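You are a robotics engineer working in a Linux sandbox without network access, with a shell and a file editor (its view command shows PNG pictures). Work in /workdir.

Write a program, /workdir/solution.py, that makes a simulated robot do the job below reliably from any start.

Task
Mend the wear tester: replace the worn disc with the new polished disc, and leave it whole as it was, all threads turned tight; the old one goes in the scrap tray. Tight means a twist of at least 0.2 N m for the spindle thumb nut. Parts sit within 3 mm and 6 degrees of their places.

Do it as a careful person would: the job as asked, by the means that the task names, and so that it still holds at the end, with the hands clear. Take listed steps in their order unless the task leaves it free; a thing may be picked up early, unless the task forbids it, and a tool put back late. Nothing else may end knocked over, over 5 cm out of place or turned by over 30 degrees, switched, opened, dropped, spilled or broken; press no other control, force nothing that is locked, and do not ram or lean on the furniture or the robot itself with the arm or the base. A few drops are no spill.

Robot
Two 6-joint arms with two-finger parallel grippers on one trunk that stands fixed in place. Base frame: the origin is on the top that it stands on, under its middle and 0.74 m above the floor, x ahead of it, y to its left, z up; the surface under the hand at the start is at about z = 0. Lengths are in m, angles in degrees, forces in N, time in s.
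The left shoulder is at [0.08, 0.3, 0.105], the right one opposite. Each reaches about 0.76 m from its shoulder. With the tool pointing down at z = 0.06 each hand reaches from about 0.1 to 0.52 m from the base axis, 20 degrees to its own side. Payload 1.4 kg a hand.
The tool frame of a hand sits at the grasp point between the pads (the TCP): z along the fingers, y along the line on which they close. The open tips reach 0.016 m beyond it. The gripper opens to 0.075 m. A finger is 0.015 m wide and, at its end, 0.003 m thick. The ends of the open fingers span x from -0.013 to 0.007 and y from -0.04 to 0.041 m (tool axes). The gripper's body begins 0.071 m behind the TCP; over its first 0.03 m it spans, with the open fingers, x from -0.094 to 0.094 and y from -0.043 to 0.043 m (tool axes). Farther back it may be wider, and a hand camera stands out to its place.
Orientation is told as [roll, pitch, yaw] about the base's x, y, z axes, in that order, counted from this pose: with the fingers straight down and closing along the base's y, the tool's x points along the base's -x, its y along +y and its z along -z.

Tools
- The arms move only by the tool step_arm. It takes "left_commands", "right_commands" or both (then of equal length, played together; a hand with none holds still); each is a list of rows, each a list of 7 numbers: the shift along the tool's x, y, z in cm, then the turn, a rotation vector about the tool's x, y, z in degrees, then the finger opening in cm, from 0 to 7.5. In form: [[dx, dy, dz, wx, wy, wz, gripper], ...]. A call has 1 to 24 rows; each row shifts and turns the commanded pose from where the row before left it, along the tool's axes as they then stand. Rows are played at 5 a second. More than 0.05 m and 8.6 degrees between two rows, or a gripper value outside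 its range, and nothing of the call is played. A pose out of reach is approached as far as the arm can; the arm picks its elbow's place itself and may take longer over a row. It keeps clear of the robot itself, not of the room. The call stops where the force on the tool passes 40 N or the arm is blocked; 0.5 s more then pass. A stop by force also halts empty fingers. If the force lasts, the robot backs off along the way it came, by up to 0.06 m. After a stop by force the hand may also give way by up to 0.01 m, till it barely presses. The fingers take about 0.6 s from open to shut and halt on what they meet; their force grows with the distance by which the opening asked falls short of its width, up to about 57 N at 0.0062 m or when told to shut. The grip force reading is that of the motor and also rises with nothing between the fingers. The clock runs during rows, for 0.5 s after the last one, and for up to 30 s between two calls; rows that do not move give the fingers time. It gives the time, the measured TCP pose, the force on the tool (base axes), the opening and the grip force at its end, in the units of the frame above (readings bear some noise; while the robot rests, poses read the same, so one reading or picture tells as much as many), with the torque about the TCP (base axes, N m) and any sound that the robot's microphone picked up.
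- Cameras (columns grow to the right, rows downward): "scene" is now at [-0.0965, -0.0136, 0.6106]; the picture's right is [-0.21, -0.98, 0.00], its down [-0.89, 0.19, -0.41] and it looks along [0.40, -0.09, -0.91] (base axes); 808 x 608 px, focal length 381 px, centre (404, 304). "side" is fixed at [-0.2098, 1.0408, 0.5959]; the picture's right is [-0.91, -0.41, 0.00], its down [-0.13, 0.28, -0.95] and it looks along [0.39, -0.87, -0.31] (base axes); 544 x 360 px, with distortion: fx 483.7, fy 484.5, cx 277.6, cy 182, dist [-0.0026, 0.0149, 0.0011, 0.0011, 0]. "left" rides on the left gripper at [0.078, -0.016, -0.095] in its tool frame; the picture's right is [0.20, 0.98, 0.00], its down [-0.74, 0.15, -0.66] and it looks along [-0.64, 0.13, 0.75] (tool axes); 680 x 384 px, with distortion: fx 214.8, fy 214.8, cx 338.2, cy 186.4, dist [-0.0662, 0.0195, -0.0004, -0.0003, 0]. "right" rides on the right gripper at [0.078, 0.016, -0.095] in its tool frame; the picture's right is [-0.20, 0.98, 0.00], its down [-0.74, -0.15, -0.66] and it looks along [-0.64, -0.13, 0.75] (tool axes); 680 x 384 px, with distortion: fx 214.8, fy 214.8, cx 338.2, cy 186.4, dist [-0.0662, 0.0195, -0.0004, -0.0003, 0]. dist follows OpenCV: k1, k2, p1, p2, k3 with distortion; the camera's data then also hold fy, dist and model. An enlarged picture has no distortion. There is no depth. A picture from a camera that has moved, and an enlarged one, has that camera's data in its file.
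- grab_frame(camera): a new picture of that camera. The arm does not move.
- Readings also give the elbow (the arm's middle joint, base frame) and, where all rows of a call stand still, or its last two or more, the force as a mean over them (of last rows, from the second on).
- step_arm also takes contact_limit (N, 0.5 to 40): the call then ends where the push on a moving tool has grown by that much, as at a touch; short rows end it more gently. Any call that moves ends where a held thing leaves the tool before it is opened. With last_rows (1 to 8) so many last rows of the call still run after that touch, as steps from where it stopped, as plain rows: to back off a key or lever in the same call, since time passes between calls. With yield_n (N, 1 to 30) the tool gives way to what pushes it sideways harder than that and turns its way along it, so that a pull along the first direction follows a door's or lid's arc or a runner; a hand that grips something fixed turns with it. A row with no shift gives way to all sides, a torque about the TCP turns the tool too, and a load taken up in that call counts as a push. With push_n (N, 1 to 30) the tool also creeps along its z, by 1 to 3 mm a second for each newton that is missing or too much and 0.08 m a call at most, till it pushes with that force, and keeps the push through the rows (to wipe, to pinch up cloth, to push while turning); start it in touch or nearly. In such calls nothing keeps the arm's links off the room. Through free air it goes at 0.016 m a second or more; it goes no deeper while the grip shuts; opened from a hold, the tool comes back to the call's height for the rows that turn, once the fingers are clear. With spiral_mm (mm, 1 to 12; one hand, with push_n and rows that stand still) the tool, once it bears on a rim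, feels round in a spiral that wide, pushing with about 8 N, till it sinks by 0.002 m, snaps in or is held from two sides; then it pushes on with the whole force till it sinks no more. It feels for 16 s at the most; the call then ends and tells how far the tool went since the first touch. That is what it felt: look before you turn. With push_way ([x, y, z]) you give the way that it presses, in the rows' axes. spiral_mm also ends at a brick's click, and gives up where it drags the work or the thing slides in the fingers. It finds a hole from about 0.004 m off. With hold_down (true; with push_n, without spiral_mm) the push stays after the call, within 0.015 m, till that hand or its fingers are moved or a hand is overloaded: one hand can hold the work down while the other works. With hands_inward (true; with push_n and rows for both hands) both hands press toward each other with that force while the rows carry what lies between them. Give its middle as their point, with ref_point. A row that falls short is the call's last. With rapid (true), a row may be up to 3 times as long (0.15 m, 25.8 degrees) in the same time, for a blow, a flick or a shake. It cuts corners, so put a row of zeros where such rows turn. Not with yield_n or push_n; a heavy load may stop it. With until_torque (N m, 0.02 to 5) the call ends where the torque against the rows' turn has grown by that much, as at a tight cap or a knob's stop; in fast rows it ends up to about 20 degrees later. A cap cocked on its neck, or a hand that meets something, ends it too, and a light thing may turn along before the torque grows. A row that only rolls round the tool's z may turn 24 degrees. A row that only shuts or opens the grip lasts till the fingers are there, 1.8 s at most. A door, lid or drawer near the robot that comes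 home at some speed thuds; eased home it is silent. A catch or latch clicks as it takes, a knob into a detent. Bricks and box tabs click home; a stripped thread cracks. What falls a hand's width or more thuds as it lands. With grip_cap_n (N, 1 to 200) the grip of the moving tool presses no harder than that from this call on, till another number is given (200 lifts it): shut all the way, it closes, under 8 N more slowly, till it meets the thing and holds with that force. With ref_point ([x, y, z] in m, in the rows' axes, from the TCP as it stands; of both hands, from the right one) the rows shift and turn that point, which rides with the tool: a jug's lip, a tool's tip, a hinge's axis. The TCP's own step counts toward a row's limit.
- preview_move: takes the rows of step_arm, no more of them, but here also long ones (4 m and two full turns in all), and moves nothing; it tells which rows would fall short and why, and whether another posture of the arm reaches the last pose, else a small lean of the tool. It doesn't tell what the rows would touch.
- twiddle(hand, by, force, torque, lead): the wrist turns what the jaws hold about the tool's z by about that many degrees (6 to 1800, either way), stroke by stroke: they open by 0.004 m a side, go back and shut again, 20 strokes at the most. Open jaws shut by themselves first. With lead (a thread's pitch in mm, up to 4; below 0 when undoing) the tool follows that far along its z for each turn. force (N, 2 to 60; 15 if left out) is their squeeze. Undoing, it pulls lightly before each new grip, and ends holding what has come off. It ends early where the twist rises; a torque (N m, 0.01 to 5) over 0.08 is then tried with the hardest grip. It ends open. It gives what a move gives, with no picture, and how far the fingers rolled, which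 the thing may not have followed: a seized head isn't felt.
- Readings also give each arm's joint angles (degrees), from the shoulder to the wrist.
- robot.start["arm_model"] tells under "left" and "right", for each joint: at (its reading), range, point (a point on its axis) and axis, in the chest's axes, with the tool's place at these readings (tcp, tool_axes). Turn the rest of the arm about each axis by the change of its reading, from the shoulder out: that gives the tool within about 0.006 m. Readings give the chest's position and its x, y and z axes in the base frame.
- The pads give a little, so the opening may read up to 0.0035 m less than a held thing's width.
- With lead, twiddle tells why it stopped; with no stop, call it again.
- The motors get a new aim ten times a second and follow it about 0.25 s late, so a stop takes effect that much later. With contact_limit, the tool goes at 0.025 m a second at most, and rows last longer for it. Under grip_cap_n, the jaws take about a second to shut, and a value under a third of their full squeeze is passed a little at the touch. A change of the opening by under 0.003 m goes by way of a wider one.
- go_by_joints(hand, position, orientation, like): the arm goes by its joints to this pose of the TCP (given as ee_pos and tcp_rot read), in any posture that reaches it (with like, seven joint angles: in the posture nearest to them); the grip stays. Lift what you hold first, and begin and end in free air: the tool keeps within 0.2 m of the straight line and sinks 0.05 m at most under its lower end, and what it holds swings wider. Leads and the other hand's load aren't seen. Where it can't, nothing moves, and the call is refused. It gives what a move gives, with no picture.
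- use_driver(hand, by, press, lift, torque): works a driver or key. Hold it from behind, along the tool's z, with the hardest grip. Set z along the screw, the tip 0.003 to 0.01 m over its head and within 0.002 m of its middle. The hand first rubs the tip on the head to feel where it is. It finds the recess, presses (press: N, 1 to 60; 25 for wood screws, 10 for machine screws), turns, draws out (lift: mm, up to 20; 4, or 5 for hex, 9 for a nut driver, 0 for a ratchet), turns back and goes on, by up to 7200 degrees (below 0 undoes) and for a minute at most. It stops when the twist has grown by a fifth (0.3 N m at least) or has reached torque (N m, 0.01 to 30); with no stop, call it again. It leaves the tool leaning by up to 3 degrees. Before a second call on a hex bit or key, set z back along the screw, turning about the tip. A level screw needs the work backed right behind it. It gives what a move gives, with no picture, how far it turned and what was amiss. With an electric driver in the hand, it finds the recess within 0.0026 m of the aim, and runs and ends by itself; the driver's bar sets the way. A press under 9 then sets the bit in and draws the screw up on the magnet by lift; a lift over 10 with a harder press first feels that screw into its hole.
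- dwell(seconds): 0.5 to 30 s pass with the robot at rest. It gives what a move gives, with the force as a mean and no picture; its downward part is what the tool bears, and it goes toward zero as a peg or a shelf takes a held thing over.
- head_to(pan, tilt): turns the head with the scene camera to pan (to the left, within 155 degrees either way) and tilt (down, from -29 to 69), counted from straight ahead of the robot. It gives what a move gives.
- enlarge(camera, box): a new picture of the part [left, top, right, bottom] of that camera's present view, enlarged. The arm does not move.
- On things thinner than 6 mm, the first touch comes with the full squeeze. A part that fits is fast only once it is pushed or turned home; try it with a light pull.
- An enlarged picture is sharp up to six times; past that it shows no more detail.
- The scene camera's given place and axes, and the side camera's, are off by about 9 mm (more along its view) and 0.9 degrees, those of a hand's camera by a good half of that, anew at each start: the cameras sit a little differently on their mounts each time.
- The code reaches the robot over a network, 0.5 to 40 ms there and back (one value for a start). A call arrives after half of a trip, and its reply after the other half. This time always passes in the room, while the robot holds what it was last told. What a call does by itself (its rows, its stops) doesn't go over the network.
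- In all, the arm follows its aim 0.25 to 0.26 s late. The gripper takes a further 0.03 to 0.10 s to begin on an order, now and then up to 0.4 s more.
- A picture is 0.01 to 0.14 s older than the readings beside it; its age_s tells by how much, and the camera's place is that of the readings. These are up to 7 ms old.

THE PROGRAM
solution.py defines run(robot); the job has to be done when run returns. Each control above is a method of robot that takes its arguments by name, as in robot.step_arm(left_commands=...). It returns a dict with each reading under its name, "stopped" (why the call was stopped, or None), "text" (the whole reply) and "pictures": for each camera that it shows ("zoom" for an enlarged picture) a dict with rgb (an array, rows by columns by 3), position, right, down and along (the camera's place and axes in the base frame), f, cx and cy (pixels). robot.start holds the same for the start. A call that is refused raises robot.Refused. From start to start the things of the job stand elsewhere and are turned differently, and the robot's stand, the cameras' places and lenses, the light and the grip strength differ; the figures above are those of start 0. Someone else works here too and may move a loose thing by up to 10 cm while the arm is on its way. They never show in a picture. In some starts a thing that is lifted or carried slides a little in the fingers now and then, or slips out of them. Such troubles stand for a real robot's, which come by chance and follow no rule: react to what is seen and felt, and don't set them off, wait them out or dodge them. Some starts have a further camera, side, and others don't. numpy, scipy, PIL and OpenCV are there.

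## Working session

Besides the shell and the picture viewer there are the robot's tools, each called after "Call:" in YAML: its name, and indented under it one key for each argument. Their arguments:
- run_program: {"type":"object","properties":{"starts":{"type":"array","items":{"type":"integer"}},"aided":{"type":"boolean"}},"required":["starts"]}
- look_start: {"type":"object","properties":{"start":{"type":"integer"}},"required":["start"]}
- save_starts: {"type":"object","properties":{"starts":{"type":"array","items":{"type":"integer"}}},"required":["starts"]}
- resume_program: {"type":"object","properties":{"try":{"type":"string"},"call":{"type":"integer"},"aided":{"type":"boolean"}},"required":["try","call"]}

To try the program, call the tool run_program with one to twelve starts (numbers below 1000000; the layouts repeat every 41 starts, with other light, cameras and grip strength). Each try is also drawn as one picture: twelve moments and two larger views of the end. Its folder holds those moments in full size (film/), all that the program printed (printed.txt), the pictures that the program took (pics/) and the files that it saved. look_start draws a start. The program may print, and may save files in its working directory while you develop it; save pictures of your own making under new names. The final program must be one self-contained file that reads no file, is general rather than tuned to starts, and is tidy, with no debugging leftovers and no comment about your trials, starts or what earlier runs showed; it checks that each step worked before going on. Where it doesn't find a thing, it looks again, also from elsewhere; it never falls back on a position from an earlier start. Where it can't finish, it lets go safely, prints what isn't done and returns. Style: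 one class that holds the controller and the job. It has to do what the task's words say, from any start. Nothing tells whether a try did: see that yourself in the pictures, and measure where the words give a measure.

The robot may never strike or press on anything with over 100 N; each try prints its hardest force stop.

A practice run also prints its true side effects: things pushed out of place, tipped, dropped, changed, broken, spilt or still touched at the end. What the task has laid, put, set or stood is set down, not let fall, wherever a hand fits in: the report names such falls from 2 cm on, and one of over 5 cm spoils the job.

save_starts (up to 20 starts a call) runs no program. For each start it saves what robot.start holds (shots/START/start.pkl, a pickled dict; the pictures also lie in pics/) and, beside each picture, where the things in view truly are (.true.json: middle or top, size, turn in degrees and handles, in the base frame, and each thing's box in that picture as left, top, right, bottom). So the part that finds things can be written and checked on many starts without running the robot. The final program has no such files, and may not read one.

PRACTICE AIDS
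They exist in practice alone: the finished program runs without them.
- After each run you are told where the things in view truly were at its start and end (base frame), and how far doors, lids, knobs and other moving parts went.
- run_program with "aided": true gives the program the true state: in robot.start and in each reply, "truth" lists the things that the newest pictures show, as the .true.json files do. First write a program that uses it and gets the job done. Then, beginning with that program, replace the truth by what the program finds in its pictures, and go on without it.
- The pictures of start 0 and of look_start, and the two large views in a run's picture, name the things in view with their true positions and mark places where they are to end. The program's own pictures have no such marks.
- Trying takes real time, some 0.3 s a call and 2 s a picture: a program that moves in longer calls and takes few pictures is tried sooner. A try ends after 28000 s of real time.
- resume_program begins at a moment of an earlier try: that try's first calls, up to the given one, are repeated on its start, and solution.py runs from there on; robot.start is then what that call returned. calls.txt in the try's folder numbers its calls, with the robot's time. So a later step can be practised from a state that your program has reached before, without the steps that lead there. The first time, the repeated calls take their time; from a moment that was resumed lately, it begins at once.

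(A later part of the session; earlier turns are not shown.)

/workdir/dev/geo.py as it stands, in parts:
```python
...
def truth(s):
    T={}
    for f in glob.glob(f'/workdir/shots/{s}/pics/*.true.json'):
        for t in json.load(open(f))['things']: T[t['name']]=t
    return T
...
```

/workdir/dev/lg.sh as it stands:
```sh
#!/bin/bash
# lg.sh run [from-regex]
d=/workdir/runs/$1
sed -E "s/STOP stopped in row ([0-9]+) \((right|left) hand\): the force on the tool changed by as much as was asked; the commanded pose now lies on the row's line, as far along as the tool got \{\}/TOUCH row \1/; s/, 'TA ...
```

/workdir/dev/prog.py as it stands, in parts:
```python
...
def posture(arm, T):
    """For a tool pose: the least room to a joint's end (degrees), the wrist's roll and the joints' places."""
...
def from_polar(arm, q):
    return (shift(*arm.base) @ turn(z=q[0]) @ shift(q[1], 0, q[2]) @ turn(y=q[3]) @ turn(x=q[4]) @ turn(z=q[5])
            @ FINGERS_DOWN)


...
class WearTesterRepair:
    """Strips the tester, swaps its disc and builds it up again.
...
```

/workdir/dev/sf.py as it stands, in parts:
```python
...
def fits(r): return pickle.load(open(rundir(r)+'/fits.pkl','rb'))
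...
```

```bash
cd /workdir/dev; W=170 ./lg.sh 021_start7 "#11[0-9]" | awk '/#240/{exit} 1' | grep -v "fit5[0-5]\|fit5[7-9]\|fit6[0-2]\|travel\|plan\|back off" | head -100
```

```text
  #110 fingers 56 gap 55.7 force 0.1 F[0.2, 1.2, -0.2]
  #112 fit37 look_at ['tester'] d[-0.0 -0.1 0.0|-0.0 0.0 0.0] share 0.83 n 578
  #113 back miss[0.6 0.4 0.3|-0.0 0.0 -0.1]
  #114 fingers 0 gap 25.6 force 56.7 F[0.9, -0.8, 0.2]
  #117 pull False 0.2
  #118 fingers 56 gap 55.8 force 0.0 F[0.4, 2.8, -0.1]
  #120 fit38 look_at ['tester'] d[-0.5 0.5 -0.0|-0.0 -0.0 -0.1] share 0.84 n 578
  #121 back miss[0.9 0.5 0.3|-0.1 -0.0 0.2]
  #122 fingers 0 gap 25.7 force 57.5 F[1.5, 0.3, 0.2]
  #125 pull False 0.0
  #126 fingers 56 gap 55.8 force 0.1 F[0.0, 0.4, 0.5]
  #128 fit39 look_at ['tester'] d[0.6 -0.4 0.1|0.0 -0.0 0.2] share 0.84 n 577
  #129 back miss[1.0 -0.7 2.7|0.1 0.0 -0.1]
  #130 fingers 0 gap 25.3 force 57.2 F[0.5, 2.0, -0.2]
  #133 fit40 look_at ['tester'] d[-5.1 5.4 -0.3|0.8 0.5 -0.1] share 0.78 n 484
  #133 pull True 11.3
  #134 step_arm {} STOP stopped in row 2 (right hand): the held thing left the tool; the commanded pose is now the measured one {} F[0.9, 0.8, 0.3] M[-0.02, 0.06, -0.01] 
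!! #134 the nut slipped out of the fingers
  #135 fingers 56 gap 55.9 force 0.1 F[-0.3, 0.8, 1.4]
  #138 fit41 look_at ['tester'] d[0.2 3.4 1.3|0.3 -0.2 0.0] share 0.83 n 562
  #139 fit42 look_at_part ['nut'] d[0.5 0.6 0.2|-0.6 0.1 -0.0] share 0.67 n 95
  #139 found nut tester [ 0.238 -0.031  0.082] truth [0.235, -0.006, 0.089] tilt 0
== nut -> table #139 t=220.3
  #141 fit43 look_at ['tester'] d[0.4 -0.3 0.4|0.0 0.0 -0.0] share 0.85 n 649
  #142 descend z 119.0 calls 1 miss[-0.5 -0.8 -0.3|0.3 -0.1 0.0] trim[1.5 0.8 -1.2|-0.4 0.3 -0.3] F[-1.1, -2.2, -0.9]
  #144 fit44 look_at ['tester'] d[4.7 -8.4 -1.2|-0.9 -0.4 0.2] share 0.80 n 564
  #146 fit45 look_at ['tester'] d[0.8 2.2 2.2|0.0 -0.1 0.1] share 0.82 n 599
  #148 fit46 look_at ['tester'] d[-1.8 3.2 0.7|0.3 0.3 0.1] share 0.77 n 481
  #150 fit47 look_at ['tester'] d[-2.9 0.8 -1.1|0.2 0.1 -0.1] share 0.78 n 590
  #152 fit48 look_at ['tester'] d[-1.7 -0.8 -2.5|0.0 0.2 -0.3] share 0.79 n 507
  #153 fingers 56 gap 55.9 force 0.0 F[0.5, 2.4, 0.8]
  #155 fit49 look_at ['tester'] d[5.6 -5.4 0.9|-0.8 -0.4 0.2] share 0.85 n 585
  #156 back miss[0.4 -1.0 2.2|0.2 -0.2 -0.4]
  #157 fingers 0 gap 25.6 force 56.8 F[0.7, 1.8, 0.5]
  #158 step_arm {'rapid': True} STOP stopped in row 6 (right hand): the held thing left the tool; the commanded pose is now the measured one {} F[3.1, 4.0, 1.8] M[0.05, -
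!! #158 the right wrist was stopped
  #159 fingers 56 gap 56.2 force 0.0 F[0.3, -0.3, -0.4]
== nut -> table #160 t=244.8
  #163 descend z 119.0 calls 1 miss[2.1 -2.3 0.4|-0.0 -0.3 -0.1] trim[2.8 3.2 -5.5|-0.6 -0.8 1.0] F[0.0, 1.0, 0.2]
  #174 fingers 56 gap 56.2 force 0.1 F[1.6, 1.6, 1.9]
  #176 fit56 look_at ['tester'] d[5.7 -5.5 0.9|-0.8 -0.3 0.2] share 0.82 n 567
  #177 back miss[-0.5 1.0 1.4|-0.1 0.0 0.3]
  #178 fingers 0 gap 25.7 force 57.0 F[-0.7, -2.0, 0.4]
  #179 step_arm {'rapid': True} STOP stopped in row 6 (right hand): the held thing left the tool; the commanded pose is now the measured one {} F[4.5, 5.2, 1.6] M[-0.01, 
!! #179 the right wrist was stopped
  #180 fingers 56 gap 56.4 force 0.0 F[-0.5, -0.5, -0.4]
== nut -> table #181 t=271.7
  #184 descend z 119.0 calls 1 miss[1.9 -0.2 0.5|-0.1 -0.3 -0.0] trim[2.2 2.6 -5.3|-0.3 -0.9 1.6] F[0.0, 0.6, 0.6]
  #195 fingers 56 gap 56.4 force 0.1 F[0.6, 1.5, 1.0]
  #197 fit63 look_at ['tester'] d[4.4 -3.9 1.1|-0.8 -0.4 -0.1] share 0.83 n 578
  #198 back miss[-1.0 -0.3 0.0|-0.0 0.1 0.5]
  #199 fingers 0 gap 25.3 force 56.9 F[1.1, 1.3, -0.5]
  #200 step_arm {'rapid': True} STOP stopped in row 6 (right hand): the held thing left the tool; the commanded pose is now the measured one {} F[2.5, 2.3, 0.2] M[0.02, -
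!! #200 the right wrist was stopped
  #201 fingers 56 gap 56.3 force 0.1 F[-0.6, 0.4, -0.7]
== nut -> table #202 t=299.2
  #204 fit64 look_at ['tester'] d[-3.3 7.7 1.3|0.7 0.2 0.1] share 0.83 n 571
  #205 descend z 119.0 calls 1 miss[1.8 -1.0 -2.6|-0.3 -0.4 -0.3] trim[2.7 3.0 -3.5|0.2 -1.0 1.2] F[-0.9, -1.3, -0.8]
  #207 fit65 look_at ['tester'] d[3.7 -7.6 -1.6|-0.6 -0.2 -0.1] share 0.81 n 575
  #209 fit66 look_at ['tester'] d[0.7 2.2 2.6|0.0 -0.1 0.1] share 0.82 n 601
  #211 fit67 look_at ['tester'] d[-1.9 3.5 0.6|0.4 0.2 0.1] share 0.75 n 473
  #213 fit68 look_at ['tester'] d[-2.6 0.4 -1.5|0.2 0.1 -0.1] share 0.80 n 606
  #215 fit69 look_at ['tester'] d[-1.7 -0.8 -1.7|-0.0 0.2 -0.3] share 0.81 n 516
  #216 fingers 56 gap 56.3 force 0.0 F[0.4, 2.5, 0.9]
  #218 fit70 look_at ['tester'] d[5.5 -5.3 0.3|-0.7 -0.3 0.2] share 0.82 n 567
  #219 back miss[-0.5 1.2 1.9|-0.1 -0.1 0.1]
  #220 fingers 0 gap 25.6 force 57.3 F[0.2, -0.9, -0.1]
  #223 fit71 look_at ['tester'] d[-5.4 5.9 -0.3|1.0 0.3 -0.2] share 0.80 n 498
  #223 pull True 11.2
  #225 fit72 look_at_load ['nut'] d[-1.5 -0.0 0.8|0.2 -0.5 0.0] share 0.59 n 73
  #229 descend z 33.3 calls 1 miss[-0.9 0.2 1.0|-0.4 -0.4 0.4] trim[7.6 0.8 -4.6|0.0 -1.0 0.7] F[-0.7, 0.4, 0.5]
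  #232 touch high -0.6 off[0.5 -1.3 -0.4|0.0 -0.0 -0.2]
  #233 fingers 47 gap 46.5 force 0.0 F[0.2, 0.9, 0.5]
== washer -> table #234 t=342.4
  #236 fit73 look_at ['tester'] d[3.9 -0.0 1.9|0.0 -0.1 0.3] share 0.88 n 477
  #237 descend z 96.0 calls 1 miss[-0.8 -2.3 -1.5|-0.1 0.2 0.2] trim[3.8 4.6 -4.3|-0.2 -1.2 0.7] F[0.5, 0.7, 0.7]
  #238 fit74 look_at ['tester'] d[-0.3 -0.4 0.4|-0.1 0.1 0.0] share 0.87 n 498
  #239 descend z 83.3 calls 1 miss[0.9 0.1 0.3|0.3 -0.2 -0.0] trim[3.0 2.2 -5.9|-0.3 -1.0 0.9] F[0.2, 1.1, 2.8]
```

```bash
cd /workdir/dev; python3 - <<'E'
import pickle
from prog import *
from geo import S,truth
d=pickle.load(open('/workdir/shots/0/start.pkl','rb')); j=WearTesterRepair(NS(start=d)); h=j.right
print(h.arm)
for z in (.095,.103,.112,.12):
    print(z,[(r,round(posture(h.arm,from_polar(h.arm,[30,r,z,0,0,0])).room,1)) for r in (.2,.25,.3,.33,.36,.38,.4)])
rs=sorted((round(np.linalg.norm(np.array(truth(s)['worn disc']['centre'][:2])-h.arm.base[:2]),3),s) for s in S); print(rs[:3],rs[-8:])
rl=sorted((round(np.linalg.norm(np.array(truth(s)['worn disc']['centre'][:2])-j.left.arm.base[:2]),3),s) for s in S); print(rl[:3],rl[-8:])
for hh in j.hands:
  rl=sorted((round(np.linalg.norm(np.array(truth(s)['scrap tray']['centre'][:2])-hh.arm.base[:2]),3),s) for s in S); print(hh.name,rl[:6],rl[-6:])
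E
W=200 ./lg.sh 021_start23 "== nut -> tester" | grep -v "^  ~" | sed -n 8,24p
```

```text
namespace(base=array([ 0.0599, -0.3001,  0.    ]), shoulder=(np.float64(0.020000999975001255), np.float64(0.105)), upper=np.float64(0.26402486625316185), fore=np.float64(0.2522564964475642), drop=np.float64(0.07397885999999998), wrist=array([-0.04401284,  0.        , -0.16628896]), crook=np.float64(13.756946153774734), limits=array([[-88., 118.],
       [  2., 175.],
       [-88.,  88.]]), roll=118.0)
0.095 [(0.2, np.float64(19.1)), (0.25, np.float64(19.2)), (0.3, np.float64(17.1)), (0.33, np.float64(14.8)), (0.36, np.float64(11.4)), (0.38, np.float64(8.5)), (0.4, np.float64(4.6))]
0.103 [(0.2, np.float64(17.3)), (0.25, np.float64(17.4)), (0.3, np.float64(15.3)), (0.33, np.float64(13.0)), (0.36, np.float64(9.6)), (0.38, np.float64(6.5)), (0.4, np.float64(2.5))]
0.112 [(0.2, np.float64(15.2)), (0.25, np.float64(15.4)), (0.3, np.float64(13.3)), (0.33, np.float64(10.9)), (0.36, np.float64(7.5)), (0.38, np.float64(4.3)), (0.4, np.float64(-0.0))]
0.12 [(0.2, np.float64(13.4)), (0.25, np.float64(13.5)), (0.3, np.float64(11.5)), (0.33, np.float64(9.1)), (0.36, np.float64(5.5)), (0.38, np.float64(2.2)), (0.4, np.float64(-2.4))]
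[(np.float64(0.234), 22), (np.float64(0.24), 11), (np.float64(0.24), 35)] [(np.float64(0.344), 31), (np.float64(0.345), 6), (np.float64(0.346), 32), (np.float64(0.347), 3), (np.float64(0.347), 10), (np.float64(0.359), 26), (np.float64(0.37), 16), (np.float64(0.376), 23)]
[(np.float64(0.319), 20), (np.float64(0.338), 16), (np.float64(0.352), 7)] [(np.float64(0.491), 21), (np.float64(0.496), 3), (np.float64(0.501), 11), (np.float64(0.504), 13), (np.float64(0.515), 2), (np.float64(0.517), 6), (np.float64(0.543), 29), (np.float64(0.552), 28)]
right [(np.float64(0.381), 32), (np.float64(0.428), 18), (np.float64(0.436), 1), (np.float64(0.443), 28), (np.float64(0.443), 29), (np.float64(0.463), 3)] [(np.float64(0.578), 26), (np.float64(0.606), 7), (np.float64(0.626), 38), (np.float64(0.633), 20), (np.float64(0.643), 5), (np.float64(0.659), 25)]
left [(np.float64(0.151), 12), (np.float64(0.191), 30), (np.float64(0.194), 37), (np.float64(0.234), 31), (np.float64(0.235), 13), (np.float64(0.235), 26)] [(np.float64(0.405), 16), (np.float64(0.415), 25), (np.float64(0.448), 38), (np.float64(0.458), 19), (np.float64(0.468), 22), (np.float64(0.469), 35)]
  #241 fingers 0 gap 25.8 force 56.9 F[-0.4, 0.1, 1.8]
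  #243 fit66 look_at_load ['nut'] d[-1.2 -0.1 1.7|-0.0 -1.0 -0.0] share 0.59 n 73
  #244 travel right [ 38 366 133  -2  -1  92] cpu 0.0
  #245 fit67 look_at ['tester'] d[0.4 4.1 1.2|0.6 -0.2 0.1] share 0.82 n 412
  #246 fit68 look_at_load ['nut'] d[-0.3 -0.0 0.3|-0.1 0.2 -0.0] share 0.60 n 75
  #247 descend z 117.7 calls 1 miss[0.1 0.8 -1.4|-0.1 -0.0 -0.1] trim[1.6 3.5 0.4|0.1 0.1 0.2] F[-2.1, -0.3, -0.6]
  #249 fit69 look_at ['tester'] d[-1.4 -0.3 -0.3|0.2 0.1 0.2] share 0.83 n 483
  #251 fit70 look_at ['tester'] d[2.8 -1.0 1.8|-0.3 -0.2 -0.3] share 0.77 n 427
  #253 fit71 look_at ['tester'] d[-1.2 -3.5 -0.1|-0.7 0.4 0.0] share 0.76 n 510
  #254 step_arm {'rapid': True} STOP None {'right hand out of reach, approached as far as the arm can': 'row 1 (row 1: joint 4 at its end (1 is at the shoulder); short by 0.003 m and 11.0 degrees)'} F
!! #254 the right arm was stopped on its way
!! back off #254
== nut -> tester #255 t=396.5
  #256 travel right [ 38 366 134  -2  -1  92] cpu 0.1
  #257 fit72 look_at ['tester'] d[-1.6 4.6 -1.6|0.9 -0.2 0.3] share 0.81 n 422
  #258 fit73 look_at_load ['nut'] d[-0.0 -0.0 -0.0|-0.0 -0.0 -0.0] share 0.60 n 74
  #259 descend z 117.7 calls 1 miss[0.1 -0.0 0.1|0.0 -0.5 0.1] trim[1.1 0.9 -1.3|-0.2 0.2 0.5] F[0.3, 0.4, 0.9]
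```

```bash
cd /workdir/dev; for s in 13 11 5; do echo "=== $s"; W=200 ./lg.sh 021_start$s | grep -B5 -A9 'is not where' | grep -v "spot .* share 0.[0-5]"|head -24; done; W=200 ./lg.sh 021_start5 "== nut -> tester" | grep -B9 "did not catch" | head -24;  W=200 ./lg.sh 021_start6 | grep -B9 "did not go home"; grep -h "~load" ../runs/021*/log.txt | awk '{print}' | wc -l
```

```text
=== 13
  #332 twist 0.28
  #333 twist 0.58
  #334 fingers 47 gap 46.8 force 0.1 F[-1.9, -1.0, -1.3]
  #336 fit109 look_at ['tester'] d[0.9 -2.7 1.0|0.1 -0.3 -0.1] share 0.82 n 545
  #337 fit110 look_at_part ['nut'] d[1.6 0.7 3.0|-0.4 0.8 0.0] share 0.63 n 86
!! #337 the nut is not where it was
!! back off #337
  #338 fingers 67 gap 66.7 force 0.0 F[-1.5, -0.3, -1.2]
  plan merit 8.6 right [ 34 245  94   0   0  -1]
  #340 travel right [ 34 245 139   0   0  -1] cpu 0.0
  #341 fit111 look_at ['tester'] d[-2.4 -1.6 -1.0|-0.0 0.1 -0.0] share 0.83 n 478
  #342 fit112 look_at_part ['nut'] d[0.8 -0.0 0.9|-0.1 0.1 0.0] share 0.60 n 81
  #342 found nut tester [ 0.262 -0.163  0.074] truth [0.26, -0.163, 0.081] tilt 0
== nut -> tester #342 t=502.6
== bridge -> tester #342 t=502.6
=== 11
  #242 fit77 look_at_part ['washer'] d[0.2 -0.9 1.6|0.8 0.0 -0.0] share 0.84 n 115
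== nut -> tester #242 t=387.5
  plan merit 8.6 right [-45 325  20   0   0   0]
  #244 travel right [-45 325  56   0   0   0] cpu 1.0
  #245 fit78 look_at ['nut'] d[-41.5 17.3 4.5|-0.2 0.0 0.0] share 0.44 n 24
!! #245 the nut is not where it was
!! back off #245
  #246 fingers 66 gap 66.4 force 0.1 F[0.3, -0.2, 0.8]
  #248 fit79 spot ['nut'] d[0.2 -0.9 -1.7|0.0 0.0 0.0] share 0.99 n 69
  #249 fit83 spot ['nut'] d[-3.9 4.9 5.4|-0.1 0.0 0.0] share 0.64 n 45
  #249 found nut table [ 0.335 -0.535  0.   ] truth [0.341, -0.543, 0.008] tilt 0
== nut -> tester #249 t=400.0
=== 5
  #411 fit115 look_at_part ['pin'] d[0.1 -0.0 -0.1|-0.2 0.2 -0.4] share 0.68 n 103
== weight -> pin #411 t=645.9
  plan merit 8.6 right [-20 275  20 -20  -3  -9]
  #412 travel right [-20 275  64 -20  -3  -9] cpu 0.3
  #413 fit116 look_at ['weight'] d[9.1 29.1 3.3|0.1 -0.1 -0.0] share 0.02 n 4
!! #413 the weight is not where it was
!! back off #413
  #414 fingers 88 gap 74.6 force 0.0 F[0.7, 0.0, 0.0]
  #416 fit117 spot ['weight'] d[7.3 -8.4 1.1|-0.1 -0.0 0.0] share 0.99 n 105
  #417 fit121 spot ['weight'] d[-2.1 2.5 3.6|-0.2 -0.1 -0.0] share 0.92 n 97
  #417 found weight table [ 0.28  -0.453  0.   ] truth [0.283, -0.452, 0.012] tilt 0
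== weight -> pin #417 t=655.8
  #255 fit76 look_at ['tester'] d[-1.5 0.8 0.1|0.0 0.1 0.2] share 0.78 n 524
  ~load est-true [-1.2 -0.1  1.9] tilt 0.4/3
  #257 fit77 look_at ['tester'] d[5.8 3.8 -2.1|0.6 -0.3 -0.0] share 0.86 n 578
  ~load est-true [-1.3  1.5  1.9] tilt 0.1/2
  #258 back miss[-0.3 -0.6 0.1|0.0 -0.1 -0.0]
  #260 descend z 109.1 calls 2 miss[-0.0 0.2 -0.9|-0.3 0.1 -0.1] trim[2.1 1.4 -0.8|0.6 -0.4 -0.3] F[0.7, 1.4, 0.3]
  #266 fit78 look_at ['tester'] d[-5.6 -3.1 1.9|-0.6 0.2 -0.0] share 0.80 n 546
  ~load est-true [-1.4 -0.1  1.2] tilt 0.8/1
  #266 pull True 10.3
!! #266 the nut did not catch the thread
--
  #281 fit85 look_at ['tester'] d[-1.0 0.3 -0.4|0.0 0.1 0.2] share 0.79 n 529
  ~load est-true [-1.   0.1  1.6] tilt 0.6/3
  #283 fit86 look_at ['tester'] d[5.5 3.4 -1.8|0.6 -0.4 0.1] share 0.82 n 576
  ~load est-true [-0.8  0.8  1.4] tilt 0.1/2
  #284 back miss[-0.4 -0.5 -0.4|0.1 0.0 -0.2]
  #287 descend z 109.5 calls 3 miss[-0.4 -0.2 -0.9|-0.1 0.0 0.1] trim[1.6 2.1 0.2|0.4 -0.1 -0.5] F[1.4, 0.4, 0.0]
  #293 fit87 look_at ['tester'] d[-5.8 -3.7 1.9|-0.5 0.4 -0.0] share 0.79 n 536
  ~load est-true [-0.7 -0.2  1.4] tilt 0.9/1
  #293 pull True 11.6
!! #293 the nut did not catch the thread
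  #188 fit52 look_at_load ['new disc'] d[-0.0 0.2 0.2|-0.0 0.3 -0.0] share 0.79 n 178
  #190 travel right [ 32 344 126  -1 -20  94] cpu 0.8
  #191 fit53 look_at ['tester'] d[-0.4 2.2 5.6|0.4 -0.3 1.1] share 0.98 n 324
  #192 fit54 look_at_load ['new disc'] d[-0.2 0.2 -0.1|0.3 0.7 0.1] share 0.79 n 176
  #193 descend z 109.7 calls 1 miss[-0.6 -2.7 -0.7|-0.1 0.0 -0.4] trim[4.1 0.6 3.5|-0.6 -0.7 0.8] F[3.6, 5.0, 1.0]
  #194 fit55 look_at ['tester'] d[-0.9 0.5 -0.2|0.1 0.2 0.1] share 0.99 n 321
  ~load est-true [1.3 0.6 1.9] tilt 0.2/1
  #197 descend z 100.7 calls 3 miss[-1.1 -0.6 -1.9|-0.3 0.2 0.1] trim[3.2 -0.0 4.3|-0.3 -0.8 0.4] F[-0.2, 0.0, -0.8]
  #201 touch high 7.9 off[0.8 -1.6 8.5|-0.1 -0.8 -0.3]
!! #201 the new disc did not go home
136
```

```bash
cd /workdir/dev; python3 - <<'E'
import pickle,glob,re,numpy as np,collections
f=pickle.load(open('../runs/021_start6/fits.pkl','rb'))
for k in (109,110,112): print(k,{n:(f[k]['truth'][n]['centre'],f[k]['truth'][n]['tilt']) for n in('pin bridge','wear pin')})
D=collections.defaultdict(list);P=collections.defaultdict(list)
for g in glob.glob('../runs/021_*/log.txt'):
    for l in open(g):
        if l.startswith('=='): step=l[3:].split(' #')[0]
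        m=re.search(r'~load est-true \[(.*)\]',l)
        if m: D[step].append([float(x) for x in m[1].split()])
        m=re.search(r"look_at_part \['(.*)'\] d\[(.*)\] share (\S+) n (\d+)",l)
        if m: P[m[1]].append([float(x) for x in m[2].replace('|',' ').split()]+[float(m[3]),float(m[4])])
np.set_printoptions(precision=1,suppress=True)
for k,v in D.items(): v=np.array(v); print(k,len(v),'mean',v.mean(0),'sd',v.std(0),'max',np.abs(v).max(0))
for k,v in P.items(): v=np.array(v); print(k,len(v),'z',v[:,2],'share',(v[:,6]*100).astype(int))
E
cat sf.py; rm -f m.png; python3 sf.py 021_start6 109 110 111 112
```

```text
109 {'pin bridge': ([0.358, -0.132, 0.105], 0), 'wear pin': ([0.362, -0.147, 0.117], 0)}
110 {'pin bridge': ([0.358, -0.132, 0.105], 0), 'wear pin': ([0.362, -0.147, 0.117], 0)}
112 {'pin bridge': ([0.358, -0.132, 0.105], 0), 'wear pin': ([0.362, -0.147, 0.117], 0)}
new disc -> tester 10 mean [0.4 0.  1.2] sd [0.6 0.4 0.4] max [1.3 0.7 1.9]
washer -> tester 9 mean [0.3 0.2 0.8] sd [0.5 0.4 0.4] max [1.2 0.9 1.6]
nut -> tester 104 mean [ 0.1  0.5 -0.3] sd [0.6 0.7 2.1] max [1.5 3.1 4.1]
bridge -> tester 7 mean [0.4 0.4 0.5] sd [0.3 0.5 0.3] max [1.  1.3 1. ]
weight -> pin 6 mean [ 0.4 -0.6  1. ] sd [0.5 0.4 0.3] max [0.9 1.1 1.6]
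new disc 9 z [ 1.3  1.5  1.3 -0.2  0.6  0.   0.1  0.5  1.5] share [83 84 84 72 84 88 67 82 83]
washer 9 z [1.5 1.  1.6 1.3 1.3 2.  1.7 2.2 1.4] share [86 86 84 93 86 86 88 88 86]
nut 11 z [ 0.6 -3.9 -5.   0.5  1.6  0.6  0.6  3.   0.9  0.2  1.2] share [59 23 28 55 53 57 60 63 60 67 61]
bridge 13 z [ -0.5  -0.4   3.5   4.2 -10.3   3.3 -10.6   3.2 -10.4  -0.3  -0.6  -0.4
   0.1] share [94 90 72 70 70 72 68 72 69 90 90 94 93]
pin 6 z [-0.1 -0.  -0.1  0.  -0.  -0. ] share [68 66 77 64 62 70]
weight 6 z [ 0.8  0.2 -0.1  1.6  1.   1.1] share [79 88 87 84 85 79]
# show fits: sf.py run fitno... [-c cols] [-s scale]
import os,sys,pickle,json,glob
sys.path.insert(0,'/workdir/dev')
from prog import *
from PIL import Image
def loadpic(f):
    d=json.load(open(f[:-4]+'.json')); d['rgb']=np.array(Image.open(f).convert('RGB')); return d
def rundir(r): return glob.glob(f'/workdir/runs/{r}*')[0]
def fits(r): return pickle.load(open(rundir(r)+'/fits.pkl','rb'))
def bod(L,who=''): return [((TABLE[0] if n=='TABLE' else THINGS[n].solids) if isinstance(n,str) else finger_solids(n)+GRIPPER_BODY+(BACKDROP if who=='calibrate' else []),T) for n,T in L]
def picfile(r,call):
    calls=[int(l.split()[0]) for l in open(rundir(r)+'/calls.txt') if 'grab_frame' in l or 'enlarge' in l]
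    files=sorted((f for f in glob.glob(rundir(r)+'/pics/*.png') if int(os.path.basename(f).split('_')[0])>0),key=lambda f:int(os.path.basename(f).split('_')[0]))
    return files[calls[len(calls)-len(files):].index(call)]
def viewof(r,f): return make_view(loadpic(picfile(r,f['pic'][0])),f['pose'])
def overlay(view,bodies,others=[],k=1,spacing=1.5*MM):
    im=cv2.resize(view.rgb.astype('uint8'),None,fx=k,fy=k,interpolation=cv2.INTER_CUBIC)
    e=visible_edges(view,bodies,others,spacing)
    if len(e.pixels):
      o,s=match_edges(view,e,4)
      for p,oo,ss in zip(e.pixels,o,s):
        u=((p+.5)*k-.5).round().astype(int)
        cv2.circle(im,tuple(map(int,u)),1,(0,255,0) if ss>0 and abs(oo)<1.5 else (255,0,255),-1)
    return im
def save(ims,cols=2,f='/workdir/dev/m.png',scale=1):
    ims=[cv2.resize(i,None,fx=384/608,fy=384/608,interpolation=cv2.INTER_AREA) if i.shape[0]==608 else i for i in ims]
    h=max(i.shape[0] for i in ims);w=max(i.shape[1] for i in ims)
    W=np.zeros((h*((len(ims)+cols-1)//cols),w*cols,3),'uint8')
    for k,i in enumerate(ims): W[k//cols*h:k//cols*h+i.shape[0],k%cols*w:k%cols*w+i.shape[1]]=i
    if scale!=1: W=cv2.resize(W,None,fx=scale,fy=scale,interpolation=cv2.INTER_AREA)
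    Image.fromarray(W).save(f)
def show(r,k,dots=True):
    f=fits(r)[k]; v=viewof(r,f)
    im=overlay(v,[(s,f['motion']@T) for s,T in bod(f['bodies'],f['who'])],bod(f['others']),spacing=max(f['spacing'],2*MM)) if dots else v.rgb.astype('uint8')
    cv2.putText(im,f'{r} fit{k} {f["who"]}',(4,16),0,.55,(255,255,0),2); return im
if __name__=='__main__':
    if os.path.exists('/workdir/dev/m.png'): os.remove('/workdir/dev/m.png')
    a=sys.argv[1:]; cols,scale=3,.72
    if '-c' in a: i=a.index('-c'); cols=int(a[i+1]); del a[i:i+2]
    if '-s' in a: i=a.index('-s'); scale=float(a[i+1]); del a[i:i+2]
    save([show(a[0],abs(int(k)),not k.startswith('-')) for k in a[1:]],cols,scale=scale)
```

```bash
cd /workdir/dev; sed -i "s#^def rundir(r): .*#def rundir(r): return f'/workdir/runs/{r}'#" sf.py; python3 sf.py 021_start6 109 110 111 112 -c 2 -s 0.9
```

```text
(no output)
```

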